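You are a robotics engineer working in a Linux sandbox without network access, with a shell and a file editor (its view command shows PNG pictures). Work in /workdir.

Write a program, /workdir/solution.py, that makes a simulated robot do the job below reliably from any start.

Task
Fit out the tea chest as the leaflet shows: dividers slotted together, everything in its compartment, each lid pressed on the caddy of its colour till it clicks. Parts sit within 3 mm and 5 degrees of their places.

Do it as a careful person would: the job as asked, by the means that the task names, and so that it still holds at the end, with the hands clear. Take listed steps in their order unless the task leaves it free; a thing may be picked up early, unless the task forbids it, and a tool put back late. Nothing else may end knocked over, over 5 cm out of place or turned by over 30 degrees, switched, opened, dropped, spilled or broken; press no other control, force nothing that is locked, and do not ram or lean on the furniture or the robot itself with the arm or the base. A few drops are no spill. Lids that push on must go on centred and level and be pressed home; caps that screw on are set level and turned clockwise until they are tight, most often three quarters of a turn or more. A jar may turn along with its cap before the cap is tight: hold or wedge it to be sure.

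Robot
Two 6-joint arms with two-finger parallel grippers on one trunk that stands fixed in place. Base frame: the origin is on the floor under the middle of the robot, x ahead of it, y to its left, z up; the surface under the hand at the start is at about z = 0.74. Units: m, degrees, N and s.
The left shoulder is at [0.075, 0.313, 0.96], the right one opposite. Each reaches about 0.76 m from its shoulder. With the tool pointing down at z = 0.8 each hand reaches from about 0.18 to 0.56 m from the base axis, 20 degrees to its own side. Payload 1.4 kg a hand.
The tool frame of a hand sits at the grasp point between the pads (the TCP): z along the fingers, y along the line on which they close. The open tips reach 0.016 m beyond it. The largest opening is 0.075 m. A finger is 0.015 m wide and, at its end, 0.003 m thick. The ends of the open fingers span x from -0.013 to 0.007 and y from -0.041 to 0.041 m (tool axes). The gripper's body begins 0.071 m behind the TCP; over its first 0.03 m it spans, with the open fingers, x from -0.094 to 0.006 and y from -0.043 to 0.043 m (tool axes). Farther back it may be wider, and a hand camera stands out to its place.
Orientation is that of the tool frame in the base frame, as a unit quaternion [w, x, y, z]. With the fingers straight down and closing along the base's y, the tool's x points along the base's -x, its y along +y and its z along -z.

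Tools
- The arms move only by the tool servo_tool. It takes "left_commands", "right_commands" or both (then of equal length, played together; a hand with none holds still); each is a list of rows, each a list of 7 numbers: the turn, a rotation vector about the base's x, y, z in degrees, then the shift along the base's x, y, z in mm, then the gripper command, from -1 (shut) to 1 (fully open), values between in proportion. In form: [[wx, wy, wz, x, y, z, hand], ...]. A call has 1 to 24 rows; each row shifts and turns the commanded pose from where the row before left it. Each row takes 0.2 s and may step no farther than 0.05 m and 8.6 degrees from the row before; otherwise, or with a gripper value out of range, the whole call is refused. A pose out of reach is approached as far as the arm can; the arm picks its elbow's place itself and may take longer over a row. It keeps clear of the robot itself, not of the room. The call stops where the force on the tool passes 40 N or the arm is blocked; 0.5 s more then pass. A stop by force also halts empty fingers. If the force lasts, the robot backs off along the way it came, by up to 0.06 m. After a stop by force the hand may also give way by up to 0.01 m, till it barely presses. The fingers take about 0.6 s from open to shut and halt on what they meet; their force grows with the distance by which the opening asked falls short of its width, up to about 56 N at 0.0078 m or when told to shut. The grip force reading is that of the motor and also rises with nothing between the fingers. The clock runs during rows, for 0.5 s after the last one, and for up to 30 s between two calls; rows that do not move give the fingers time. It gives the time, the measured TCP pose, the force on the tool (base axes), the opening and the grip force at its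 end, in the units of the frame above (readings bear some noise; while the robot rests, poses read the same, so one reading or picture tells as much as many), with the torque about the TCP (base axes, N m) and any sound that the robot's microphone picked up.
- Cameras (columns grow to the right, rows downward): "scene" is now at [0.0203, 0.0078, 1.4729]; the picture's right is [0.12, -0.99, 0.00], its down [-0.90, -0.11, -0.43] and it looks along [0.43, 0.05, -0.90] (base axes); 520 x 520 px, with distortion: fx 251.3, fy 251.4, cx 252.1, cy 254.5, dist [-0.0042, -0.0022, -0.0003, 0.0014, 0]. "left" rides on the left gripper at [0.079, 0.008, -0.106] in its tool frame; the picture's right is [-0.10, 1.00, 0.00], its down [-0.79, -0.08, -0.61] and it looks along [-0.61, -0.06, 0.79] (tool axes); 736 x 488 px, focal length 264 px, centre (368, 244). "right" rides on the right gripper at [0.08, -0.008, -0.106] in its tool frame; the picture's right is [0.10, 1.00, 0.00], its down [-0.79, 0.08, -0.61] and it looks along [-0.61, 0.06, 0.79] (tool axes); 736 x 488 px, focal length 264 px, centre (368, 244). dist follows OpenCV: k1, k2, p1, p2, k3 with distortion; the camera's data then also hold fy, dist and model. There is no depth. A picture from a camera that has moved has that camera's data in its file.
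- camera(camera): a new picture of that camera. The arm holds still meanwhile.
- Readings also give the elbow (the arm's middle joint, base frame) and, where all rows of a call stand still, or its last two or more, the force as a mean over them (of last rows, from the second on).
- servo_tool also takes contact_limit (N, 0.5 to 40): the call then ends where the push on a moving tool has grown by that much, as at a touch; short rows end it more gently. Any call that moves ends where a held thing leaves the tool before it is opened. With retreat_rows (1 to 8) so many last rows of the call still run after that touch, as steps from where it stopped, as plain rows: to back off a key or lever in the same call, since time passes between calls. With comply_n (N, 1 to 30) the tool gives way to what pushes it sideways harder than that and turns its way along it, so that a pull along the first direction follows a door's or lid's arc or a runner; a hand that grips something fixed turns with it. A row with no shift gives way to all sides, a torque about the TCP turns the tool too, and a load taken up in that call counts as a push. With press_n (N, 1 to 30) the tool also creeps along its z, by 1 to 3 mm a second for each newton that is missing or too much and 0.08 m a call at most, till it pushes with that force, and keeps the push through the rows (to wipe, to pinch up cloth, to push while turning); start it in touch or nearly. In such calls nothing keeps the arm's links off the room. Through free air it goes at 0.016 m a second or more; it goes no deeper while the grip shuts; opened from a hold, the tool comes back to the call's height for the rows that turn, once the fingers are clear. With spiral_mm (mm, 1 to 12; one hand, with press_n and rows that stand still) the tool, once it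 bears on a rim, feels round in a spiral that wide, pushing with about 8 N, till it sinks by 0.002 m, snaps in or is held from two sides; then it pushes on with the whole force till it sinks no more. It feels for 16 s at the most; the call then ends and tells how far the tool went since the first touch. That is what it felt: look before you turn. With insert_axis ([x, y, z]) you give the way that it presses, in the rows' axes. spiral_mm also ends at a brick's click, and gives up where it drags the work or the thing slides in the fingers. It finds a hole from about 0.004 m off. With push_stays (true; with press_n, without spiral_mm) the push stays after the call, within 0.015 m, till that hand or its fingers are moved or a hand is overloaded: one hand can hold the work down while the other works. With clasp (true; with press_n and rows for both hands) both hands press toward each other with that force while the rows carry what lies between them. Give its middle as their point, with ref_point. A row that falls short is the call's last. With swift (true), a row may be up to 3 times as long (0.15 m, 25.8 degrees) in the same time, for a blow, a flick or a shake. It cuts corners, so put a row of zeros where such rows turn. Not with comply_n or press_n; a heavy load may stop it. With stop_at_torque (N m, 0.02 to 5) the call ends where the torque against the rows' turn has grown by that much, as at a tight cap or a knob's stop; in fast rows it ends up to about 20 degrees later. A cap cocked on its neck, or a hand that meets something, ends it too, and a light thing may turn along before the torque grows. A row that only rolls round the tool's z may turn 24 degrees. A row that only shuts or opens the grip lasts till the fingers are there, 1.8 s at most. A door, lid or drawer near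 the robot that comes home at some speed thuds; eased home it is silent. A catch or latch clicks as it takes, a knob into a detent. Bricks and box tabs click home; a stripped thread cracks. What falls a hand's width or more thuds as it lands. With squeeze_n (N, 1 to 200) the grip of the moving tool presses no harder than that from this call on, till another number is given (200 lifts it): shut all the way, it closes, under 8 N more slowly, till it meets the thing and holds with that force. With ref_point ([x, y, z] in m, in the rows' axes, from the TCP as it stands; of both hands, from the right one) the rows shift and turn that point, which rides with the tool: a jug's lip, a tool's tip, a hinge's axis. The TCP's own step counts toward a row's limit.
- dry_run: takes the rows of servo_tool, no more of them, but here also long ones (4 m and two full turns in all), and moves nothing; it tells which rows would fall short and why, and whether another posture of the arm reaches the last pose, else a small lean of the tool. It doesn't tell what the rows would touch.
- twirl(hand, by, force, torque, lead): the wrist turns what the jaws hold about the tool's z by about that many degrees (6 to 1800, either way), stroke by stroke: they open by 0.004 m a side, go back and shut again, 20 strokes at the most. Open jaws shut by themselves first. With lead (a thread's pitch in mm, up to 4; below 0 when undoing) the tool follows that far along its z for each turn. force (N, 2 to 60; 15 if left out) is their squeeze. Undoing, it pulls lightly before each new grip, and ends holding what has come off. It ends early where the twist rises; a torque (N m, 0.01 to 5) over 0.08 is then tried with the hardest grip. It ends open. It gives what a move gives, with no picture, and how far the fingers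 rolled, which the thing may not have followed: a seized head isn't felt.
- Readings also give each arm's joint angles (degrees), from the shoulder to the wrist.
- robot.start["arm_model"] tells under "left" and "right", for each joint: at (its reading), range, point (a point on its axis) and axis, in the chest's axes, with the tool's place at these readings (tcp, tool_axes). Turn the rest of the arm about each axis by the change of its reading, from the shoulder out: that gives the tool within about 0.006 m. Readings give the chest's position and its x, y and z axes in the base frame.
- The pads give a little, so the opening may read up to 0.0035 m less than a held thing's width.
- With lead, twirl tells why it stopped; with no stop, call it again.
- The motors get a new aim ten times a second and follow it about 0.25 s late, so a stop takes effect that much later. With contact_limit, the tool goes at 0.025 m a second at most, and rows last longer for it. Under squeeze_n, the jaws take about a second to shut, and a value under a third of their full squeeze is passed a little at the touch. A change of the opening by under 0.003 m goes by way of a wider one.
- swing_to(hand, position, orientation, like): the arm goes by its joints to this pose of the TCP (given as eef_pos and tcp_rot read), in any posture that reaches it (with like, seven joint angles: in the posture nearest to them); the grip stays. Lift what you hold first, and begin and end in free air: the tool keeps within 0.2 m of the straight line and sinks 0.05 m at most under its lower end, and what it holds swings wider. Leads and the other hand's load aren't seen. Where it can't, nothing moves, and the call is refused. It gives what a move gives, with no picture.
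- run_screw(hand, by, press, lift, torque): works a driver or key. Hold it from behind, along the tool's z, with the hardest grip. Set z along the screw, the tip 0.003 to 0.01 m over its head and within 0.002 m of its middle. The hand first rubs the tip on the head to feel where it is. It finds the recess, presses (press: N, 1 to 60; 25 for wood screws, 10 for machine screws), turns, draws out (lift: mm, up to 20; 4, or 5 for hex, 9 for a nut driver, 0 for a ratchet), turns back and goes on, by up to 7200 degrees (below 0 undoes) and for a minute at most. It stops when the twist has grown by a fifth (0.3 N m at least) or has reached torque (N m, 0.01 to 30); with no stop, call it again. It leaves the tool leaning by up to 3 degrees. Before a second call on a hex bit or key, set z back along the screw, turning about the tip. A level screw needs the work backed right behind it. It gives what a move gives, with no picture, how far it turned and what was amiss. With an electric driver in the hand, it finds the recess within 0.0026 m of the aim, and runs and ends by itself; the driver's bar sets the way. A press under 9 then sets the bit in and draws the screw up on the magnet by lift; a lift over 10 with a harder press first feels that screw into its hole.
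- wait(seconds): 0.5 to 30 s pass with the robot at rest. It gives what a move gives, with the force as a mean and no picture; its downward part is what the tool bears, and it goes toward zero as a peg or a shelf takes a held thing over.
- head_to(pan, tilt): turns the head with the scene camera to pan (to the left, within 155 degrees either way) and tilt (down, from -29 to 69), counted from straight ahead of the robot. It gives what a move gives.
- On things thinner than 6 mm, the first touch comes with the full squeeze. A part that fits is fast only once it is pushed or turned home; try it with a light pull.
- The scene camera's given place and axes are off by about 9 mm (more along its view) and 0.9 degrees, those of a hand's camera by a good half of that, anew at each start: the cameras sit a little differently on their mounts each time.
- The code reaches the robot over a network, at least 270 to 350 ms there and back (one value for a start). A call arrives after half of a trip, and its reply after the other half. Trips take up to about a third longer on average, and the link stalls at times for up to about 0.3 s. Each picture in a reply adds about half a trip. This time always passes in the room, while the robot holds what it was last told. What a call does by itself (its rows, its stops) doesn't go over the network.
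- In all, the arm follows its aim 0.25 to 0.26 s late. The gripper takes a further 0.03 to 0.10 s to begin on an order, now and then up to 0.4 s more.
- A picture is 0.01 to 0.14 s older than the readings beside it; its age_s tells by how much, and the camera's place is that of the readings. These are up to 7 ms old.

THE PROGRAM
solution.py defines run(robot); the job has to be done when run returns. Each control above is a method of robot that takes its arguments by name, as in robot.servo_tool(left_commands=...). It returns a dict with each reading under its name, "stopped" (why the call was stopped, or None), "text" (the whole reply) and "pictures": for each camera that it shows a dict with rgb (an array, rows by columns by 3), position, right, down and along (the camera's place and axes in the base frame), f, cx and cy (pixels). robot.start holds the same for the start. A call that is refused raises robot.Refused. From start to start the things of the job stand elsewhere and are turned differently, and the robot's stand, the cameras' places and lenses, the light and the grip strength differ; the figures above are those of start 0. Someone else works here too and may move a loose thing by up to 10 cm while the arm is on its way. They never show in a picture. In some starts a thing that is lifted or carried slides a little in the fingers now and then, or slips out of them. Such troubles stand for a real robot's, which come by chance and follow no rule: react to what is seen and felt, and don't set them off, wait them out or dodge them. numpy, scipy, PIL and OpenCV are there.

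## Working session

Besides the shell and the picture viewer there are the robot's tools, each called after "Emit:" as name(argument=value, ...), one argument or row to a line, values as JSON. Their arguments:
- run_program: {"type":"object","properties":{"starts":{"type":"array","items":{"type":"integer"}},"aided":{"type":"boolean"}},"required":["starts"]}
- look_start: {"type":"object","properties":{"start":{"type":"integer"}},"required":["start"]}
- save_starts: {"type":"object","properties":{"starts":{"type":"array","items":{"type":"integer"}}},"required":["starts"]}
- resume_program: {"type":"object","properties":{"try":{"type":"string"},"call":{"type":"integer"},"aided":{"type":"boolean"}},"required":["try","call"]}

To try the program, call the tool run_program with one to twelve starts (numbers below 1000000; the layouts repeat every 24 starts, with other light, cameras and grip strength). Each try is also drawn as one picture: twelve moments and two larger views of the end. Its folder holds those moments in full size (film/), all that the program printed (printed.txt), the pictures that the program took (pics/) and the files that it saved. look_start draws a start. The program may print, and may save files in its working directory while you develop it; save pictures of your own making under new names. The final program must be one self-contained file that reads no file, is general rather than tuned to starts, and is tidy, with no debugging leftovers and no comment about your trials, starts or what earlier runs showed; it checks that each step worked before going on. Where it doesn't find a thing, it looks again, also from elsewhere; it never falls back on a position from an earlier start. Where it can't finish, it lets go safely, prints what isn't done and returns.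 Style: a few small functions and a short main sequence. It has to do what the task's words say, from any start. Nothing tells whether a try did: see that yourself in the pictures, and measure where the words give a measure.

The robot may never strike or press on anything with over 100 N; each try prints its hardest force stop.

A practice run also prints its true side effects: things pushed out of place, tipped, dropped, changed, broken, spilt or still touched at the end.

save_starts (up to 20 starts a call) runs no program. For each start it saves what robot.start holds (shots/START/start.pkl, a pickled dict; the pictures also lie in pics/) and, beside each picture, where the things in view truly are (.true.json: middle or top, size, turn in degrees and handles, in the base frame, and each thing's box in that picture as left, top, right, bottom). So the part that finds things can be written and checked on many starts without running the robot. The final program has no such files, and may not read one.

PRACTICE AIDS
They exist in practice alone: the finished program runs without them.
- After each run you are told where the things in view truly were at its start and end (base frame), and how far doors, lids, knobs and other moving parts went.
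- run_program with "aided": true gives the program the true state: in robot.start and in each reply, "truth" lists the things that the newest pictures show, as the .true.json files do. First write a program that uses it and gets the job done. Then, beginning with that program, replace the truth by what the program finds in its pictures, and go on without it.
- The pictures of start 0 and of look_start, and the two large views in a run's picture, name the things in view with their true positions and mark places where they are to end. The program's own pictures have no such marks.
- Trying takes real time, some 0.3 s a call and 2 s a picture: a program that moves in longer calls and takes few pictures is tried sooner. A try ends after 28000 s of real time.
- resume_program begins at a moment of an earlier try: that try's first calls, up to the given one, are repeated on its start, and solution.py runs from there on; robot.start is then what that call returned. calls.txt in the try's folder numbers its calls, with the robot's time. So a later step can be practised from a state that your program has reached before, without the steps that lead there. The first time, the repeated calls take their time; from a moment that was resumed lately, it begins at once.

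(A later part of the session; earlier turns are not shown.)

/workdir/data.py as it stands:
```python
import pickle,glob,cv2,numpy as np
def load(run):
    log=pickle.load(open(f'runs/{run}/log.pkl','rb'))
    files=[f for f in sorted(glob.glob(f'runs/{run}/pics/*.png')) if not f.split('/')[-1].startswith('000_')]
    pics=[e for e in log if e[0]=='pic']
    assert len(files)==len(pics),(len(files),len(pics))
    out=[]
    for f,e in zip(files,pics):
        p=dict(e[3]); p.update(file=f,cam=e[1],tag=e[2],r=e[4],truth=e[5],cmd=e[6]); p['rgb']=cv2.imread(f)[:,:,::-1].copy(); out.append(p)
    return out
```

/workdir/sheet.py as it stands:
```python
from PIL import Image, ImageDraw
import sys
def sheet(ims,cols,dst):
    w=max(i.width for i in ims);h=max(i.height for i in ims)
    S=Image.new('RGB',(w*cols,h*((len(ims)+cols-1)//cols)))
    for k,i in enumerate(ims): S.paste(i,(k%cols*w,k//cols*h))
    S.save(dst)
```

```bash
cd /workdir && cat src/i_skills.py src/z_main.py zdev.py
```

```text
# ---------------------------------------------------------------- taking and placing

def take(bench, arm, plan):
    """Looks at the thing from above and from close by, and grips it."""
    thing = plan.thing
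    arm.set_grip(FULL_OPENING)
    arm.travel(arm.raised(plan.taking(arm)[2], CRUISE))
    bench.sight(arm, thing, 8, 4)
    cost, way, grasp = plan.taking(arm)
    LOG('take', thing, arm.name, cost, 'tilt', 180 - lean_of(grasp), 180 - lean_of(way), 'at', untwist(thing.pose))
    if np.isinf(cost):
        raise Setback(f"the {arm.name} hand cannot get at the {thing}")
    thing.pose = grasp @ inv(way)
    arm.tried.append(grasp)
    opening = thing.size[Y] + bench.gap_at(thing.pose)
    tips = apply(grasp, finger_sections(opening)[:, 0].reshape(-1, 3))[:, Z].min()
    above = shift(z=2 * thing.middle()[Z, 3] - thing.bottom(thing.pose) + 9 - tips)
    arm.set_grip(opening)
    if norm(step_between(arm.tool, grasp)[3:]) > 15:
        arm.travel(above @ grasp)
    else:
        arm.slide(above @ grasp)
    bench.sight(arm, thing, 3, 2)
    grasp = thing.pose @ way
    arm.settle(above @ grasp, bench.gap_at(thing.pose) / 7, 5)
    arm.slide(grasp, 8)
    arm.settle(grasp, 1.5, 3)
    if norm(place_of(grasp) - place_of(arm.tool)) > 6:
        raise Setback(f"the fingers do not get round the {thing}")
    arm.grip_now(0)
    LOG('gripped', thing, arm.opening, step_between(grasp, arm.tool))
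    if abs(arm.opening - thing.size[Y] * .95) > 1 + thing.size[Y] * .1:
        arm.grip_now(opening)
        raise thing.lose("was missed")
    thing.stowed, thing.taken_at = False, thing.pose
    arm.load = thing, twist(untwist(inv(arm.tool) @ grasp) * IN_PLANE) @ inv(way)


def let_go(bench, arm, stowed=False):
    """Opens the fingers as far as there is room, and draws the hand up."""
    thing, arm.load = arm.load[0], None
    thing.stowed = stowed
    arm.grip_now(thing.size[Y] + bench.gap_at(thing.pose))
    arm.rise()


def put_down(bench, arm, pose):
    """Puts the load on the table."""
    thing = arm.load[0]
    arm.tried.append(arm.holding(pose))
    arm.travel(arm.holding(shift(z=10) @ pose))
    arm.lean(arm.holding(shift(z=-2.5) @ pose), pace=4)
    let_go(bench, arm)
    thing.pose = shift(*(place_of(thing.pose) - place_of(pose))[:2]) @ pose


class Placing:
    """An arm bringing its load to its seat in the chest."""

    def __init__(self, bench, arm, slot, pose):
        """Of the turns that the load may have in its place, the seat has that of the pose."""
        self.bench, self.arm, self.slot, slot.part = bench, arm, slot, arm.load[0]
        heading = heading_of(inv(bench.chest.pose @ slot.place) @ pose)
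        self.heading = heading if slot.part.round else 90 * round(heading / 90)

    @property
    def thing(self):
        return self.slot.part

    @property
    def seat(self):
        return self.bench.chest.pose @ self.slot.place @ turn(Z, self.heading)

    def at(self, offset):
        """The tool pose at which the load is off its seat by the offset."""
        return self.arm.holding(self.seat @ offset)

    def over(self, height):
        return self.at(shift(z=height))

    def offset(self):
        return inv(self.seat) @ self.thing.pose

    def heights(self):
        """How high both ends of the load's foot are over the seat."""
        return apply(self.offset(), np.outer((-.5, .5), (self.thing.size[X], 0, 0)))[:, Z]

    def approach(self):
        """Carries the load over its seat, and looks at both. Gives the picture."""
        self.arm.travel(self.arm.raised(self.over(0), CRUISE))
        view = self.bench.measure(self.arm)
        if np.isinf(tool_costs(self.bench, self.arm, self.thing, self.seat, self.over(0)[None], 1)[0]):
            raise Setback(f"the {self.thing} has shifted in the fingers")
        return view

    def watcher(self):
        """Brings the other hand's camera to where it sees the load from the side, and the chest."""
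        watcher, holder = self.bench.other(self.arm), hand_solids(self.arm.tool, self.arm.opening)
        points = np.vstack([self.thing.corners(), self.bench.chest.corners()])
        tools = vantages(watcher, self.bench.chest)
        eyes = place_of(tools @ watcher.mount)
        rays = apply(inv(self.thing.middle(self.seat @ shift(z=DEPTH))), eyes)
        merits = 400 * in_sight(watcher, tools, points).mean(1) - norm(rays) + 250 * np.minimum(abs(unit(rays)[:, Y]), .7)
        merits -= 1e3 * (distances(apply(tools, hand_points(FULL_OPENING)[::2]), holder + self.thing.solids()).min(1) < 60)
        merits -= 100 * watcher.staleness(tools)
        for joints in (self.arm.joints, self.arm.joints_for(self.over(0))[0]):
            merits -= 200 * ramp(arm_gap(watcher.side, watcher.joints_for(tools)[0], joints), ARM_GAP + 5, ARM_GAP - 30)
        best = np.argsort(-merits)[:40]
        watcher.tried.append(tools[max(best, key=lambda k: merits[k] - 400 * hidden(eyes[k], points, holder).mean())])
        watcher.set_grip(FULL_OPENING)
        watcher.travel(watcher.tried[-1])
        return watcher

    def enter(self, watcher):
        """Lines a divider up over its grooves and dips it, aiming a little aside if it is caught."""
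        along = 0
        for near, far in ((0, 0), (0, 0), (1.5, -1.5), (-1.5, 1.5), (1.5, 1.5), (-1.5, -1.5)):
            aim = shift(along, (near + far) / 2) @ turn(Z, np.degrees((far - near) / self.thing.size[X]))
            self.arm.slide(self.at(aim @ shift(z=DEPTH + 6)), 8)
            self.bench.measure(self.arm, watcher)
            LOG('hover', untwist(self.offset()), self.heights() - DEPTH)
            self.arm.settle(self.at(aim @ shift(z=DEPTH + 4)), .5)
            LOG('aimed', untwist(inv(aim) @ self.offset()), along, near, far)
            self.arm.lean(self.at(aim @ shift(z=DEPTH - 10)), pace=7)
            self.bench.measure(self.arm, watcher)
            LOG('entered', untwist(self.offset()), self.heights() - DEPTH)
            caught = self.heights() > DEPTH - 3
            if not caught.any():
                return
            along = np.clip(self.offset()[X, 3], -.5, .5) + caught @ [.8, -.8] if caught.sum() == 1 else -along
        raise Setback(f"the {self.thing} does not find its grooves")

    def slot_in(self):
        """Enters a divider in its grooves, pushes it home, and looks at it once it is let go."""
        bench, arm, watcher = self.bench, self.arm, self.watcher()
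        self.enter(watcher)
        for along, aside in ((0, 0), (2, 0), (-2, 0), (0, 2), (0, -2)):
            arm.lean(self.at(shift(along, aside, -3)), pace=3)
            bench.measure(arm, watcher)
            LOG('down', untwist(self.offset()), self.heights())
            if self.heights().max() < 2:
                break
        else:
            raise Setback(f"the {self.thing} does not go down")
        let_go(bench, arm)
        view = bench.look_at_chest(watcher)
        fit = Fit(view, self.thing.edges, self.seat, self.thing.middle(self.seat), (.5, .1, 3, .1, 2, .1),
                  bench.screens(view, self.thing))
        SHOW(view, fit, 'seated')
        self.thing.pose = fit.pose
        LOG('seated', untwist(self.offset()), self.heights(), fit.quality, fit.shown)
        if not fit.found():
            raise self.thing.lose("is not in its grooves")
        if self.heights().max() > 2.5:
            raise Setback(f"the {self.thing} has not gone home")
        self.thing.pose, self.thing.stowed = self.seat, True

    def lower_in(self):
        """Lowers a caddy, a jar or the carton into its compartment."""
        self.arm.slide(self.over(DEPTH + 7))
        self.bench.measure(self.arm)
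        self.arm.settle(self.over(DEPTH + 4))
        self.arm.lean(self.over(DEPTH - 14), pace=4)
        if self.heights().mean() > DEPTH - 5:
            raise Setback(f"the {self.thing} has caught on an edge")

    def press_on(self, view):
        """Sets a lid on its caddy, and presses it till it clicks."""
        bench, arm, caddy = self.bench, self.arm, self.bench.part("caddy", self.thing.colour)

        def on_caddy(height):
            return self.at(shift(*place_of(inv(self.seat) @ caddy.pose)[:2], height))

        bench.check(view, caddy)
        arm.slide(on_caddy(18))
        bench.measure(arm)
        arm.settle(on_caddy(14), .5)
        TRUTH('over', bench, self.thing)
        arm.clicked = False
        with contextlib.suppress(Setback):
            arm.lean(on_caddy(1), pace=2)
            LOG('on caddy', untwist(self.offset()))
            TRUTH('on', bench, self.thing)
            for force in (6, 12, 17, 22):
                if not arm.clicked:
                    arm.press(force)
                    LOG('pressed', untwist(self.offset()))
        if not (arm.clicked and arm.load):
            raise Setback(f"the {self.thing} has not clicked")
        bench.join(self.slot, arm)

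    def set_down(self):
        """Centres the load just over its seat, lets it go, and looks where it has come to rest."""
        bench, arm = self.bench, self.arm
        arm.slide(self.over(4), 8)
        with contextlib.suppress(Setback):
            bench.measure(arm)
            arm.settle(self.over(3), .5)
        LOG('release', arm.load and untwist(self.offset()))
        if not arm.load or self.heights().mean() > 8:
            raise Setback(f"the {self.thing} has not come down to its seat")
        let_go(bench, arm, stowed=True)
        self.thing.pose = self.seat @ shift(*self.offset()[:2, 3])
        if not bench.check(bench.look_at_chest(arm), self.thing):
            bench.review()


# ---------------------------------------------------------------- the job

def choose(bench, slot):
    """The arm and the plan that fill the slot most easily."""
    parts = [part for part in bench.parts if (part.kind, part.colour) == (slot.kind, slot.colour)]
    parts = [slot.part] if slot.filled() else [part for part in parts if not part.stowed]
    for part in parts:
        if part.pose is None and (part.searches < 2 or all(twin.pose is None for twin in parts)):
            bench.search(part)
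    plans = [Plan(bench, part, slot) for part in parts if part.pose is not None]
    options = [(plan.taking(arm)[0], arm, plan) for plan in plans for arm in bench.arms]
    cost, arm, plan = min(options, key=lambda option: option[0])
    LOG('PLAN', slot, arm.name, cost)
    if np.isinf(cost):
        raise plan.thing.lose("is out of reach")
    return arm, plan


def advance(bench, slot):
    """Brings the slot's part one step on: to a stop on the table, into the chest, or to rights."""
    for arm in bench.arms:
        arm.rise()
    if bench.chest_lost:
        bench.search_chest()
    arm, amending = next((arm for arm in bench.arms if arm.load), None), slot.filled()
    arm, plan = (arm, Plan(bench, arm.load[0], slot)) if arm else choose(bench, slot)
    bench.other(arm).park()
    if not arm.load:
        take(bench, arm, plan)
    pose, final = (plan.thing.pose, True) if amending else plan.destination(arm)
    LOG('destination', final, untwist(pose), 'tilt', 180 - lean_of(arm.holding(pose)), 'margin', arm.joints_for(arm.holding(pose))[1])
    if not final:
        return put_down(bench, arm, pose)
    placing = Placing(bench, arm, slot, pose)
    if amending:
        slot.tolerance += .2
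        return placing.set_down()
    view = placing.approach()
    if "divider" in slot.kind:
        return placing.slot_in()
    placing.press_on(view) if slot.kind == "lid" else placing.lower_in()
    placing.set_down()


def attempt(step, *arguments):
    """Takes a step, and tells whether it went through."""
    try:
        step(*arguments)
    except Setback as setback:
        LOG('SETBACK', setback)
        print(f"Setback: {setback}.")
        return False
    return True


def fill(bench, slot, tries):
    """Works on a slot till its part sits well. Tells whether it does."""
    for arm in bench.arms:
        arm.tried = []
    for _ in range(tries):
        if slot.done(bench.chest) or not bench.ready(slot):
            break
        attempt(advance, bench, slot)
    LOG('DONE' if slot.done(bench.chest) else 'FAILED', slot, _, slot.filled() and slot.miss(bench.chest))
    return slot.done(bench.chest)


def withdraw(bench):
    """Puts back what a hand still holds, and takes the hands away."""
    for arm in sorted(bench.arms, key=lambda arm: arm.load is not None):
        if arm.load:
            put_down(bench, arm, arm.load[0].taken_at)
        arm.rise()
        arm.park()


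def persist(step, *arguments):
    return any(attempt(step, *arguments) for _ in range(3))


def fit_out(bench):
    """Fills the slots in the leaflet's order, looks the whole over, and mends what is amiss."""
    for tries in (10, 4, 4):
        for slot in MODE(bench.slots):
            if not fill(bench, slot, tries) and not persist(withdraw, bench):
                return
        persist(bench.review)
        for slot in bench.slots:
            slot.tolerance = max(slot.tolerance, 2.5)
        if all(slot.done(bench.chest) for slot in bench.slots):
            return


def run(robot):
    bench = Bench(robot)
    if persist(bench.get_to_know):
        fit_out(bench)
    persist(withdraw, bench)
    for slot in bench.slots:
        if not slot.done(bench.chest):
            print(f"Not done: the {slot}.")


import pickle, time, traceback
_out = open('out.txt', 'w'); _clock = [0, 0, 0]; _last = [None, None]
np.set_printoptions(precision=2, suppress=True, linewidth=200)
def LOG(*a):
    print('[%d p%d t%d]' % tuple(_clock), *['%.2f' % x if isinstance(x, float) else x for x in a], file=_out, flush=True)
class Recorder:
    def __init__(s, robot):
        s._r = robot; s.start = robot.start; s.Refused = robot.Refused; s.f = open('log.pkl', 'wb'); s.put('start', {}, robot.start)
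    def put(s, name, kw, r):
        r = dict(r)
        if r.get('pictures'): r['pictures'] = {c: {k: v for k, v in p.items() if k != 'rgb' or name == 'start'} for c, p in r['pictures'].items()}
        pickle.dump((name, kw, r), s.f); s.f.flush()
    def __getattr__(s, name):
        def call(**kw):
            r = getattr(s._r, name)(**kw); _last[0] = r; _clock[0] += 1; _clock[1] += name == 'camera'; _clock[2] = r.get('clock', _clock[2]); s.put(name, kw, r)
            if name != 'camera':
                extra = [l for l in r['text'].split('\n') if not l.startswith(('clock', 'left_', 'right_', 'chest ', 'head ', 'left joints', 'right joints', 'stops so far'))]
                if extra: LOG('TEXT', *extra)
            return r
        return call
_run = run
def run(robot):
    t, c = time.time(), time.process_time(); _last[1] = robot.start
    try: _run(Recorder(robot))
    except Exception: LOG(traceback.format_exc()); print(traceback.format_exc()[-300:])
    LOG('real', time.time() - t, 'cpu', time.process_time() - c)
_shown = [None, 0]
def SHOW(view, fit, text):
    if _shown[0] is not view: _shown[:] = [view, 0, view.rgb[:, :, ::-1].copy()]
    im = _shown[2]; _shown[1] += 1
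    if hasattr(fit, 'debug'):
        px, n, fo, w, sh, miss = fit.debug
        for u, ww, s, m in zip(px + view.centre, w, sh, miss):
            if s: cv2.circle(im, tuple(np.round(u * 8).astype(int).tolist()), 5, (0, 255, 0) if ww > 0 and abs(m) < .8 else (255, 0, 255), -1, cv2.LINE_AA, 3)
    cv2.putText(im, 'p%d %s q%.2f' % (_clock[1], text, fit.quality), (3, 15 * _shown[1]), 0, .5, (0, 255, 255))
    cv2.imwrite('f%03d.jpg' % _clock[1], im)

def TRUTH(tag, bench, thing):
    rel = untwist(inv(bench.chest.pose) @ thing.pose)
    T = [t for t in (_last[0].get('truth') or []) if t['name'].startswith({'amber': 'honey', 'white': 'creamer', 'wood': 'long'}.get(thing.colour, thing.colour)) or t['name'] == 'long divider']
    LOG('TRUTH', tag, thing, rel, [(t['name'], t['centre'], t['yaw'], t['tilt']) for t in T])
def MODE(slots):
    return slots
_withdraw = withdraw
def withdraw(bench):
    _withdraw(bench)
    for s in bench.slots:
        if s.filled(): LOG('FINAL', s, untwist(inv(bench.chest.pose @ s.place) @ s.part.pose))
```

```bash
cd /workdir && cat tk.py ev.py lg.sh sh.py rq.py ed.py; ls runs | tail -14
```

```text
from dev import *
R=[]
vec=lambda l:np.array(re.findall(r'\[([-\d\. ]+)\]',l.split(']',1)[1])[0].split(),float)
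def tool(r,h):
    w,x,y,z=r[h+'_tcp_rot']; P=shift(*np.multiply(r[h+'_eef_pos'],1000)); P[:3,:3]=Rotation.from_quat([x,y,z,w]).as_matrix(); return P
for run in sorted(glob.glob(f'runs/{sys.argv[1]}*')):
    L=readlog(run[5:]); rel=None; fresh=False
    for l in open(run+'/out.txt'):
        if not re.match(r'\[\d+ p',l): continue
        k=int(l[1:].split()[0])
        if '] destination' in l: tilt=float(l.split('tilt')[1].split()[0]); fresh=False
        if '   lean' in l: fresh=True
        if ']   load' in l: load=vec(l)
        if '] release' in l and 'None' not in l: rel=(k,vec(l))
        m=re.search(r'standing (\w+) ([a-z ]+) \[',l)
        if m and rel:
            v=vec(l); seat=np.array([np.sign(v[0])*28,round(v[1]/56)*56]); off=rotate(turn(Z,-v[5]),np.r_[v[:2]-seat,0])[:2]
            h='left' if 'left_commands' in L[rel[0]+1][1] else 'right'; a,b,c=(tool(([e for e in L[:rel[0]+i+1] if e[0]=='servo_tool'])[-1][2],h) for i in (0,1,2))
            hd=turn(Z,-heading_of(a@turn(Y,180)))
            R.append(dict(run=run[5:],call=k,kind=m[2],colour=m[1],rel=rel[1],off=off,tilt=tilt,fresh=fresh,load=load,opened=rotate(hd,step_between(a,b)[:3]),risen=rotate(hd,step_between(b,c)[:3]),head=v[5],arm=h,q=float(l.split(' q ')[1].split()[0]),opening=L[rel[0]+1][2][h+'_grip_width']*1000)); rel=None
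pickle.dump(R,open('/tmp/tk.pkl','wb'))
for kind in('caddy','closed caddy','jar','carton'):
  for fresh in(True,False):
    S=[r for r in R if r['kind']==kind and r['fresh']==fresh and r['q']>.45]
    if len(S)<2: continue
    g=lambda k:np.array([r[k] for r in S])
    print(kind,fresh,len(S),'rel',g('rel').mean(0),g('rel').std(0),'\n    off',g('off').mean(0),g('off').std(0),'ok %.2f'%np.mean(norm(g('off'))<2),'opened',g('opened').mean(0),g('opened').std(0),'risen',g('risen').mean(0),g('risen').std(0), g('opening').mean())
# ev.py runprefix : errors of estimates against truth
from dev import *
def chest_of(T):
    D=[t for t in T if 'divider' in t['name']]
    if len(D)<5 or max(abs(t['centre'][2]-.767) for t in D)>.002: return None
    S=np.array(sorted([t['centre'][:2] for t in D if 'short' in t['name']],key=lambda c:c[1]))*1000; Lg=[t for t in D if 'long' in t['name']][0]
    if abs(Lg['yaw'])<45 or abs(np.diff(S[:,1])-56).max()>4: return None
    yaw=np.mean([(t['yaw']+45)%90-45 for t in D]+[-np.degrees(np.polyfit(S[:,1],S[:,0],1)[0])]*3); c=(S.sum(0)+np.array(Lg['centre'][:2])*1000)/5
    return shift(*c,740)@turn(Z,yaw)
def tname(colour,kind): return {'caddy':colour+' tea caddy','closed caddy':colour+' tea caddy','lid':colour+' caddy lid','jar':'honey jar' if colour=='amber' else 'creamer jar','carton':'pink sugar carton'}[kind]
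def rows(run):
    L=readlog(run); tilt=0
    for l in open(f'runs/{run}/out.txt'):
        m=re.search(r'destination.*tilt ([\d.]+)',l)
        if m: tilt=float(m[1])
        m=re.match(r'\[(\d+) p(\d+) .*TRUTH (\w+) (\w+) (closed caddy|caddy|lid|jar|carton) \[(.*?)\]',l)
        if not m: continue
        T=L[int(m[1])][2].get('truth') or []; C=chest_of(T); est=np.array(m[6].split(),float)
        if C is None: continue
        name=tname(m[4],'caddy' if m[5]=='lid' and m[3]=='stowed' else m[5]); P=[apply(inv(C),np.array(t['centre'])*1000) for t in T if t['name']==name]
        if not P: continue
        p=min(P,key=lambda p:norm(p[:2]-est[:2])); h={'lid':8,'caddy':30,'closed caddy':30,'jar':29,'carton':29}[m[5]]
        mid=place_of(twist(est)@shift(z=h)); d=mid-p
        if m[5]=='lid' and m[3]=='stowed': d[2]-=28
        seat=np.array([np.sign(p[0])*28,round(p[1]/56)*56])
        yield dict(run=run,call=int(m[1]),pic=int(m[2]),tag=m[3],colour=m[4],kind=m[5],tilt=tilt,err=rotate(turn(Z,-est[5]),d),true=p[:2]-seat,est=mid[:2]-seat,head=est[5],z=mid[2])
if __name__=='__main__':
    R=[r for run in sorted(glob.glob(f'runs/{sys.argv[1]}*')) for r in rows(run[5:])]
    pickle.dump(R,open('/tmp/ev.pkl','wb'))
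    for kind in('caddy','closed caddy','lid','jar','carton'):
        for tag in('held','over','stowed','review'):
            for lo,hi in((0,27),(27,90)):
                E=np.array([r['err'] for r in R if (r['kind'],r['tag'])==(kind,tag) and lo<=r['tilt']<hi and norm(r['err'])<15])
                if len(E)>1: print(kind,tag,lo,len(E),'mean',E.mean(0),'sd',E.std(0),'| true off rms',np.sqrt(np.mean([norm(r['true'])**2 for r in R if (r['kind'],r['tag'])==(kind,tag) and lo<=r['tilt']<hi])).round(1))
# lg.sh run from-call to-call
awk -v a=$2 -v b=$3 '{n=substr($1,2)+0} n>=a&&n<=b' runs/$1/out.txt | grep -v -e examine -e fingers -e ' survey ' -e nudge | sed -E "s/  +/ /g; s/\[ /[/g" | cut -c1-${W:-210}
import sys
from sheet import *
# sh.py run cols scale n n n  (f-pictures; n may be n:x0,y0,x1,y1)
run,cols,sc=sys.argv[1],int(sys.argv[2]),float(sys.argv[3]); ims=[]
import glob,os
for a in sys.argv[4:]:
    if '/' in a: run,a=a.split('/')
    n,_,box=a.partition(':'); f=f'runs/{run}/f{int(n):03d}.jpg'
    if not os.path.exists(f): f=[x for x in sorted(glob.glob(f'runs/{run}/pics/*.png'),key=lambda x:int(x.split('/')[-1].split('_')[0])) if '/000_' not in x][int(n)-1]
    im=Image.open(f).convert('RGB')
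    if box: im=im.crop(tuple(map(int,box.split(','))))
    ims.append(im.resize((int(im.width*sc),int(im.height*sc)),Image.BICUBIC))
sheet(ims,cols,'v/a.png')
# rq.py run stop : replays a run up to a call, and pickles the bench (without the robot) to /tmp/b_<run>_<stop>.pkl
import sys,pickle,dev,types
from dev import Replay,End,np
def replay(run,stop):
    src=open(f'runs/{run}/solution.py').read().split('import pickle, time, traceback')[0]
    m=types.ModuleType('m'); exec(src,m.__dict__); R=Replay(run,stop); B=[]
    m.LOG=m.TRUTH=m.SHOW=lambda *a:0; m.MODE=lambda s:s
    _b=m.Bench.__init__
    def binit(s,r): _b(s,r); B.append(s)
    m.Bench.__init__=binit
    try: m.run(R)
    except End: pass
    return m,B[0]
def sub(f,*pairs):
    s=open(f).read()
    for a,b in zip(pairs[::2],pairs[1::2]):
        if isinstance(a,tuple):
            i=s.index(a[0]); j=s.index(a[1],i) if a[1] else len(s); s=s[:i]+b+s[j:]
        else:
            assert s.count(a)==1,(f,a,s.count(a)); s=s.replace(a,b)
    open(f,'w').write(s)
013_start31
013_start33
013_start34
013_start46
014_start30
014_start31
014_start47
014_start50
014_start52
014_start56
014_start57
014_start58
014_start63
014_start67
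```

```bash
cd /workdir && timeout 300 python3 tk.py 014 | tail -150
```

```text
caddy True 44 rel [-0.04 -0.02  2.27  0.02 -0.    0.01] [0.48 0.44 1.1  0.14 0.19 0.13] 
    off [ 0.33 -0.25] [1.13 1.16] ok 0.75 opened [ 0.58 -0.14  0.81] [0.73 0.47 1.19] risen [ 1.15 -1.03 43.74] [1.47 1.29 2.92] 53.104545454545445
closed caddy True 42 rel [ 0.32  0.04  3.37 -0.02 -0.06  0.02] [0.78 0.66 1.77 0.16 0.18 0.15] 
    off [-0.29  0.04] [1.89 1.64] ok 0.45 opened [ 0.08 -0.09  0.24] [0.83 0.67 1.32] risen [ 1.06 -0.62 34.03] [1.76 1.6  3.01] 54.854761904761894
closed caddy False 69 rel [ 0.1  -0.05  2.81 -0.   -0.03  0.03] [0.54 0.59 1.27 0.16 0.2  0.14] 
    off [-0.42 -0.22] [2.15 1.37] ok 0.38 opened [ 0.36 -0.22  0.98] [0.76 0.83 1.7 ] risen [ 0.88 -0.13 34.31] [1.75 1.77 4.75] 54.93478260869565
jar True 36 rel [-0.38  0.01  2.19  0.03  0.05 -0.01] [0.84 0.46 1.44 0.15 0.23 0.14] 
    off [-1.15 -0.15] [2.02 1.04] ok 0.53 opened [0.66 0.05 0.47] [1.15 0.6  1.55] risen [ 1.71 -0.15 43.43] [2.5  1.58 2.4 ] 49.02777777777778
jar False 50 rel [-0.17  0.07  2.42  0.01  0.03 -0.  ] [0.69 0.61 1.16 0.15 0.18 0.13] 
    off [-2.49  0.06] [1.82 1.26] ok 0.28 opened [ 0.37 -0.08  0.73] [0.88 0.82 1.47] risen [ 0.79 -0.41 41.6 ] [2.51 1.91 3.66] 49.068000000000005
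carton True 9 rel [ 0.16  0.15  3.34 -0.02 -0.02 -0.05] [0.45 0.66 1.48 0.12 0.11 0.07] 
    off [-0.34  0.13] [0.91 0.9 ] ok 0.89 opened [ 0.93 -0.27  0.99] [0.8  0.91 0.94] risen [ 2.25 -0.84 42.79] [1.2  1.2  2.02] 54.32222222222222
```

```bash
cd /workdir && cat > tl.py <<'E'
from dev import *
R=pickle.load(open('/tmp/tk.pkl','rb'))
np.set_printoptions(precision=1,suppress=True,linewidth=200)
for r in R:
    if r['kind']==sys.argv[1] and r['q']>.45: print(r['run'][9:],r['call'],r['colour'][:3],r['arm'][0],'F' if r['fresh'] else 'a','tilt %2d'%r['tilt'],'hd %4d'%r['head'],'rel',r['rel'][:3],'load',r['load'][[0,1,2,4]],'op',r['opened'],'ris',r['risen'][:2],'OFF',r['off'])
E
python3 tl.py jar
```

```text
30 632 amb r F tilt  9 hd   43 rel [-0.4  0.2  1.6] load [-0.   0.1 -0.  -0.1] op [0.4 0.5 0.4] ris [ 1.6 -2.2] OFF [0.2 0.7]
30 666 whi r F tilt 30 hd   46 rel [-0.5  0.5  1.7] load [-0.7  0.1  0.7 -0.7] op [ 1.5 -1.3  0.5] ris [ 2.7 -2.9] OFF [-2.6 -0.8]
30 683 whi r a tilt 24 hd   48 rel [0.2 0.7 1.2] load [-0.6  0.3  0.7 -1.5] op [0.2 0.  0.1] ris [ 2.7 -1.3] OFF [-1.3  0. ]
30 723 whi r F tilt 15 hd   40 rel [-0.7 -0.2 -0.1] load [-0.7  0.3  0.8 -1. ] op [-0.1 -0.  -0.5] ris [-8.8  2.2] OFF [-2.8  0.7]
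30 746 whi r a tilt 20 hd   49 rel [-0.8 -0.5  1.4] load [-0.9  0.   0.1 -0.1] op [ 1.3 -0.1  1.8] ris [ 1.  -0.8] OFF [-2. -2.]
30 764 whi r a tilt 25 hd   97 rel [ 0.4 -0.   2.4] load [-0.5  0.1  0.6 -0.8] op [-0.5  0.5 -0.7] ris [-1.5  2.1] OFF [-2.3 -0.2]
30 801 amb l F tilt 29 hd  -42 rel [0.1 0.4 3. ] load [ 0.2 -0.1 -0.6 -0.3] op [3.6 0.3 3.4] ris [5.2 0.7] OFF [-0.5 -1.1]
30 861 whi r a tilt 20 hd   42 rel [ 0.2 -0.   2.1] load [-0.8  0.2  1.7 -1.3] op [-0.7  0.4 -1.4] ris [-2.1 -0. ] OFF [-2.9  0.2]
30 877 whi r a tilt 25 hd   92 rel [0.2 0.  4.1] load [-1.6  0.1  2.1 -1.6] op [-0.1  0.  -0.1] ris [-0.3 -0.2] OFF [-4.1 -0.8]
30 895 whi r a tilt 29 hd  -46 rel [0.5 0.3 3.3] load [-2.5  0.2  0.7 -1.3] op [-0.6 -0.3 -0.4] ris [-2.9 -5.1] OFF [-3.7  0.5]
30 911 whi l a tilt 30 hd  -42 rel [ 0.2 -0.4  2.1] load [ 0.5 -0.1 -1.1 -1.7] op [ 0.4 -0.7  0.7] ris [-10.6  -2.3] OFF [-1.4 -1.7]
31 895 amb r F tilt  9 hd   33 rel [0.  0.6 2.2] load [-0.1 -0.1  0.1  0. ] op [ 0.3 -0.1  0.1] ris [ 0.4 -0.9] OFF [-0.9  0.5]
31 934 whi r F tilt 15 hd   39 rel [-0.1  0.6  1.5] load [-0.1 -0.2  0.3 -1.1] op [ 0.1  0.4 -0.2] ris [ 1.8 -0.6] OFF [-2.6  0.3]
31 952 whi r a tilt 14 hd   33 rel [-0.7  0.1  2.4] load [-1.9 -0.4  1.4 -1.1] op [ 2.1 -0.6  2.2] ris [ 2.6 -0. ] OFF [-2.7 -1. ]
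31 970 whi r a tilt 20 hd  -43 rel [-0.9 -0.8  1.5] load [ 1.1 -0.1  0.6 -1.6] op [1.1 0.9 1.3] ris [1.3 2.7] OFF [-4.6  1.5]
31 986 whi r a tilt 30 hd   81 rel [0.2 0.4 3.1] load [-1.4  0.1 -0.  -1.2] op [0.5 0.1 0.8] ris [ 1.9 -1.6] OFF [-3.7  0.8]
31 1006 whi r a tilt 10 hd  122 rel [0.9 2.6 1.5] load [-0.6 -0.2  0.3 -0.8] op [-1.4 -2.8  3.3] ris [-1.7 -0.8] OFF [-0.5  3.1]
31 1028 whi r a tilt  5 hd  -89 rel [-1.7 -0.2  4.9] load [ 5.4 -0.3 -2.8 -7.5] op [ 0.1 -1.2 -3.9] ris [ 0.6 -0.2] OFF [-4.7 -0.3]
31 1050 whi r a tilt  5 hd   84 rel [-0.3  0.6  2.6] load [-0.9  0.1  0.5 -0.5] op [-0.1  0.5  0.6] ris [-0.1 -1.1] OFF [-2.9  2.2]
31 1066 whi r a tilt 15 hd   48 rel [ 0.5 -0.2  3.4] load [-0.8 -0.2  0.9 -0.9] op [-0.3 -0.7  0.1] ris [-0.2 -1.6] OFF [-2.9  0.1]
31 1130 whi r F tilt  5 hd  124 rel [ 0.3 -0.7  4.9] load [ 0.1 -0.1 -0.2 -0.3] op [-0.4 -1.1  0. ] ris [-1.8 -3.1] OFF [-3.2  0.4]
31 1150 whi r a tilt 10 hd  130 rel [0.3 0.5 2. ] load [-0.4 -0.2  1.8 -0.3] op [-0.1 -0.   0.7] ris [-1.7 -3. ] OFF [1.  2.3]
31 1168 whi l a tilt 24 hd  -87 rel [ 0.1 -0.5  3.8] load [-2.5 -0.   0.7  0.5] op [2.1 1.3 4.4] ris [1.7 2.6] OFF [-2.7  0.3]
31 1190 whi l a tilt 29 hd  -30 rel [-1.6 -0.   1.1] load [-2.5  0.1  0.3  1.1] op [-0.  -0.1  0.1] ris [2.2 0. ] OFF [-3.3  0.2]
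31 1209 whi r a tilt 15 hd   40 rel [-1.3  1.  -0.5] load [-2.1  0.1  1.7 -0.8] op [0.4 0.1 1.5] ris [ 0.6 -0.2] OFF [-5.1  0.7]
31 1227 whi r a tilt 30 hd   82 rel [-0.8  0.7  0.8] load [-3.9  0.1  2.4 -1.6] op [ 0.6 -1.5  1. ] ris [ 1.8 -2.6] OFF [-3.9  2.4]
31 1248 whi r a tilt 25 hd  -65 rel [-0.1 -1.5  1.4] load [-0.5 -0.   0.9  1. ] op [ 0.7 -0.5  0. ] ris [-0.4  3.3] OFF [ 0.2 -2. ]
31 1280 amb l F tilt 15 hd  -34 rel [-1.1  0.3  0.1] load [ 0.2 -0.1 -0.4 -0.2] op [0.1 0.1 0.3] ris [0.1 1.5] OFF [-1.5  1.5]
31 1301 amb l a tilt 13 hd  -33 rel [-2.1 -0.5  0.1] load [-0.8 -0.1 -0.1  0.4] op [ 3.2 -0.5  5.6] ris [2.2 1.6] OFF [-2.1 -0.6]
31 1320 amb r a tilt 14 hd  -33 rel [-0.2  1.   2.6] load [0.3 0.  0.5 0.5] op [ 0.2  0.  -0.5] ris [1.4 0.2] OFF [1.2 0.4]
31 1387 whi r a tilt 19 hd  -47 rel [ 0.2 -0.1  2.1] load [-1.3 -0.2  1.8 -1.6] op [-0.6  0.4  0.2] ris [-0.1  2.5] OFF [-4.1 -0.1]
31 1405 whi r a tilt 20 hd   81 rel [-1.   0.5  2. ] load [-2.5  0.1  1.  -1.1] op [ 1.2 -1.9  2.4] ris [ 2.2 -2.5] OFF [-4.6  1.5]
31 1425 whi r a tilt 15 hd   43 rel [-0.  -0.3  2.4] load [-1.9  0.1  1.5 -1. ] op [ 0.7 -0.6  1.7] ris [ 2.2 -3.9] OFF [-3.8  1.5]
31 1446 whi r a tilt  5 hd  113 rel [-0.1  0.6  1.6] load [-0.9 -0.2  0.4 -0.4] op [ 0.4  0.9 -1. ] ris [ 0.6 -0.8] OFF [-1.6  2.6]
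31 1473 whi r a tilt 30 hd   54 rel [ 0.1 -0.1  3.6] load [-1.8 -0.4  1.6 -1.3] op [ 0.9 -0.9  0.8] ris [ 1.8 -1.9] OFF [-3.4  0.3]
31 1490 whi r a tilt  9 hd  -41 rel [0.  0.4 1.4] load [-0.5 -0.1  1.4 -0.5] op [-0.5  0.2  0.9] ris [-1.6 -1.1] OFF [-1.3  0.2]
47 662 amb r F tilt  9 hd   36 rel [-0.1  0.4  0.8] load [ 0.2 -0.1 -0.5 -0.1] op [ 0.1 -0.4  0.1] ris [ 3.3 -2. ] OFF [ 0.9 -1.3]
47 686 whi l F tilt 30 hd  -51 rel [-0.6  0.4  1.6] load [-0.6  0.3  0.5 -0.7] op [0.2 0.4 0.3] ris [-2.8  1.6] OFF [-3.8  0.9]
47 701 whi r a tilt 20 hd   84 rel [-0.1 -0.3  2.9] load [-0.3  0.   0.9 -0.2] op [0.3 0.1 0. ] ris [ 0.9 -1.5] OFF [-0.5 -1.2]
47 729 whi l F tilt 30 hd  -47 rel [0.1 0.2 2.4] load [-0.2 -0.   0.2 -0.3] op [ 0.4 -0.  -0.1] ris [1.2 1.1] OFF [-0.1 -0.6]
47 765 amb l F tilt 15 hd  -33 rel [0.1 0.  2.2] load [ 0.3  0.1 -0.6 -0.1] op [-0.1  0.  -0.5] ris [2.5 0.7] OFF [ 0.  -1.5]
50 1008 amb r F tilt  4 hd   29 rel [ 0.3 -0.3  3. ] load [-0.2  0.3  0.2  0.1] op [ 0.3 -0.2  0.5] ris [ 0.5 -1.4] OFF [0.7 0.1]
50 1043 whi r F tilt 20 hd  -43 rel [-0.4 -0.4  1.8] load [-0.1 -0.  -0.3 -1.2] op [-0.4  1.2  0.1] ris [1.4 0.8] OFF [-2.  1.]
50 1062 whi r a tilt 29 hd   47 rel [ 0.4 -0.1  4.1] load [-0.5 -0.   0.8 -1.8] op [-0.7  1.  -0.5] ris [ 3.5 -0.6] OFF [-4.9 -0.4]
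50 1076 whi r a tilt 14 hd  -39 rel [0.6 0.4 2.2] load [ 0.6  0.1  0.6 -1.8] op [0.  0.  0.1] ris [3.1 1.9] OFF [-1.1  0.4]
50 1098 whi l F tilt 29 hd  -41 rel [0.7 0.3 4. ] load [-0.7 -0.   0.9 -0.5] op [ 2.4 -0.8  1.7] ris [ 5.3 -0.9] OFF [ 0.9 -0.2]
50 1708 amb r F tilt 19 hd   39 rel [ 0.1 -0.6  2.1] load [ 0.1 -0.  -0.3 -0.2] op [0.7 0.2 0.7] ris [ 3.3 -1.9] OFF [-1.  -0.2]
52 743 amb r F tilt  5 hd   27 rel [-0.2 -0.3  1.3] load [ 0.1 -0.1 -0.5 -0.2] op [-0.3  0.1 -0.1] ris [-1.6 -0.4] OFF [0.6 0.4]
52 771 whi l F tilt 30 hd  -50 rel [0.1 0.3 5.8] load [-0.8  0.1  0.9 -0.5] op [2.6 0.1 3.6] ris [3.3 1.6] OFF [-3.7 -0.2]
52 787 whi r a tilt 30 hd   82 rel [0.2 0.3 4.7] load [-0.1 -0.2 -1.1 -1.4] op [0.3 0.  0. ] ris [ 0.5 -0.4] OFF [-4.  -2.3]
52 810 whi r a tilt 20 hd   43 rel [-0.1  0.1  2.9] load [ 0.1 -0.2 -0.4 -0.9] op [-1.2 -0.2 -0.1] ris [ 0.9 -0.3] OFF [-1.5 -0.1]
52 836 whi l F tilt 20 hd  -39 rel [-1.7  0.3  0.7] load [-0.5  0.   0.7 -0.9] op [ 0.9 -0.1  1. ] ris [1.4 0.5] OFF [-3.5 -1.3]
52 850 whi r a tilt 29 hd   52 rel [0.7 0.2 1.6] load [-2.4 -0.1  1.5 -1.5] op [ 1.6 -0.8  2.1] ris [ 2.9 -2.1] OFF [-3.3 -1.5]
52 869 whi r a tilt 11 hd  132 rel [-0.4 -0.3  3.4] load [-2.2  0.1 -0.4 -0.8] op [-0.3 -1.4  1.8] ris [-1.7 -0.3] OFF [ 0.7 -1.9]
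52 907 amb l F tilt 15 hd  -32 rel [0.1 0.  4.2] load [ 0.2 -0.1 -0.3  0. ] op [1.2 0.2 1.7] ris [4.4 1.3] OFF [ 0.7 -0.6]
56 710 amb r F tilt 20 hd   35 rel [-0.4 -0.3  1.4] load [ 0.1 -0.  -0.2 -0.1] op [-0.1 -0.3  0.3] ris [ 1.8 -1.6] OFF [ 0.7 -0.1]
56 751 whi r F tilt 25 hd   40 rel [-1.6 -0.8  1.8] load [-0.4  0.2  0.4 -0.5] op [ 0.1 -0.1  0. ] ris [ 1.7 -1.7] OFF [-2.  -0.3]
56 780 whi l F tilt 29 hd  -50 rel [-0.9  0.1  0.3] load [-0.1 -0.4 -0.1 -0.1] op [ 0.  -0.1  0. ] ris [3.2 1. ] OFF [-0.7 -1. ]
56 807 amb r F tilt 35 hd   43 rel [0.3 0.5 2.6] load [ 0.1  0.1 -0.1 -0. ] op [ 0.  -0.1 -0.3] ris [ 4.8 -3. ] OFF [ 0.6 -0.1]
57 931 amb l F tilt 25 hd  -40 rel [-0.1 -0.5  0. ] load [ 0.1  0.  -0.2 -0.1] op [0.7 0.6 1.1] ris [3.8 1.4] OFF [ 0.1 -0.1]
57 962 whi l F tilt 25 hd  -47 rel [-3.7  0.5  0.5] load [-0.3  0.   0.2 -1.4] op [ 2.7 -0.9  3.2] ris [ 2.7 -1.5] OFF [-3.8 -1.6]
57 985 whi r a tilt 19 hd   79 rel [-0.1 -0.1  1.7] load [-0.1  0.5  1.3 -1.9] op [0.2 0.3 0.8] ris [-0.3 -0.6] OFF [-4.2 -1.9]
57 999 whi r a tilt 14 hd   41 rel [ 0.7 -0.4  4.5] load [-0.6  0.2  0.1 -0.8] op [1.  0.7 0.6] ris [1.6 0.6] OFF [-1.2 -0. ]
57 1036 whi l F tilt 25 hd  -44 rel [-0.2  0.4  2.8] load [ 0.3 -0.3 -0.4 -0.8] op [0.3 0.5 0.2] ris [3.5 3.8] OFF [ 2.4 -1. ]
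57 1053 whi l a tilt 30 hd  -50 rel [-0.2 -0.3  1.5] load [ 1.5 -0.2 -2.9  1.2] op [1.3 1.1 2.4] ris [5.  3.3] OFF [ 0.2 -0.7]
57 1088 amb l F tilt 14 hd  -35 rel [ 0.  -0.3  2.8] load [ 0.3  0.  -0.6 -0.3] op [ 0.2  0.  -0.3] ris [2.1 0.9] OFF [ 0.4 -2.9]
57 1107 amb l a tilt 14 hd  -36 rel [-0.4 -0.1  4.3] load [ 0.1 -0.  -0.5  0.8] op [ 1.1 -0.3  0.1] ris [7.1 1.7] OFF [-0.5 -0.1]
63 748 amb r F tilt  5 hd   31 rel [-0.3  0.   1.6] load [ 0.2 -0.  -0.5 -0.1] op [-0.6  1.  -1.5] ris [1.6 0.5] OFF [-0.2  1. ]
63 785 whi r F tilt 15 hd    2 rel [0.4 0.1 2.3] load [ 0.7 -0.2 -0.9 -1.8] op [ 0.6 -0.2  1.1] ris [ 1.9 -0.1] OFF [0.2 1.4]
63 845 whi r F tilt  4 hd  125 rel [-0.4  0.2  1.9] load [-0.3  0.   0.1 -0.8] op [-0.2  0.2  0.3] ris [ 0.3 -0.6] OFF [-4.9 -1.6]
63 864 whi r a tilt  5 hd  123 rel [ 0.1 -0.5  3.6] load [-2.2 -0.2  2.1 -3.9] op [-1.1 -0.6  1. ] ris [-1.7 -1. ] OFF [-4.6 -0.6]
63 887 whi l a tilt 29 hd  -54 rel [-0.2  0.4  1.7] load [ 0.5 -0.1  0.6 -1.5] op [0.5 0.5 1.3] ris [1.9 1.6] OFF [-2.3  1.5]
63 909 whi r a tilt 30 hd   44 rel [-2.2  0.7  2.4] load [-0.5 -0.2  0.8 -1.5] op [0.1 0.1 0.1] ris [ 3.  -2.5] OFF [-4.9 -1.3]
63 922 whi r a tilt 30 hd   92 rel [ 0.3 -0.6  2.4] load [-0.3 -0.2 -0.2 -0.9] op [ 0.8  0.2 -0.3] ris [ 0.3 -2.7] OFF [-0.4 -1.1]
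63 963 amb l F tilt 14 hd  -40 rel [ 0.9 -1.4  4.6] load [ 0.3  0.1 -0.7 -0.4] op [0.2 0.3 0.2] ris [ 1.8 -0.1] OFF [ 1.3 -1.5]
63 981 amb l a tilt 14 hd  -39 rel [-0.1  0.3  1.8] load [ 0.2  0.1 -0.2  0.4] op [0.8 0.1 1.2] ris [0.9 1.5] OFF [-1.8 -0.3]
67 954 amb r F tilt  9 hd   35 rel [-0.3  0.3  1.9] load [-0.3  0.1  0.5  0.1] op [ 0.6 -0.1  0.2] ris [2.3 0.5] OFF [0.5 1.6]
67 992 whi r F tilt 25 hd   43 rel [-0.3 -0.2  1.7] load [-0.9 -0.1  0.9 -0.9] op [ 0.1  0.3 -0.1] ris [ 2.2 -1.4] OFF [-2.   1.2]
67 1010 whi r a tilt 29 hd   45 rel [-0.2  0.9  1.2] load [-1.1 -0.1  1.8 -1.9] op [ 0.3 -0.   0.2] ris [0.9 0.8] OFF [-5.6  0.1]
67 1025 whi r a tilt 30 hd  -55 rel [-0.1  0.2  2.2] load [-0.1  0.3  0.2 -1.4] op [-0.3 -0.2 -1.3] ris [-0.5 -0.6] OFF [-0.4 -0.9]
67 1067 whi r F tilt 20 hd  134 rel [-1.8 -0.7  5.6] load [-0.3 -0.1 -0.8 -4.8] op [ 1.2  2.  -5.1] ris [1.7 0.5] OFF [-6.9 -0.1]
67 1089 whi r a tilt 30 hd   52 rel [-0.4 -0.1  1.9] load [-1.8 -0.2  2.5 -1.5] op [-0.1  0.1  0. ] ris [ 1.3 -0.5] OFF [-4.8  1.3]
67 1108 whi r a tilt 30 hd   96 rel [ 0.6 -0.3  2. ] load [-0.6 -0.2  1.3 -1.4] op [ 0.3 -0.6  1.4] ris [ 1.8 -4.2] OFF [-4.8  0.4]
67 1126 whi r a tilt 30 hd  -52 rel [-0.5 -0.3  3.6] load [ 0.2 -0.3 -3.1  0.6] op [0.8 2.2 2.3] ris [ 0.  -0.8] OFF [-1.5  0.9]
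67 1167 amb r F tilt 24 hd   48 rel [-1.6  0.4  2.5] load [ 0.2 -0.2 -0.3 -0.1] op [ 4.6 -0.4  4.5] ris [2.7 0.5] OFF [-3.  1.]
67 1188 amb l a tilt 29 hd  -41 rel [ 0.4 -0.7  3.8] load [ 0.5 -0.1 -0.1  0.3] op [1.6 0.5 1.1] ris [4.6 2.2] OFF [-0.1  0.2]
```

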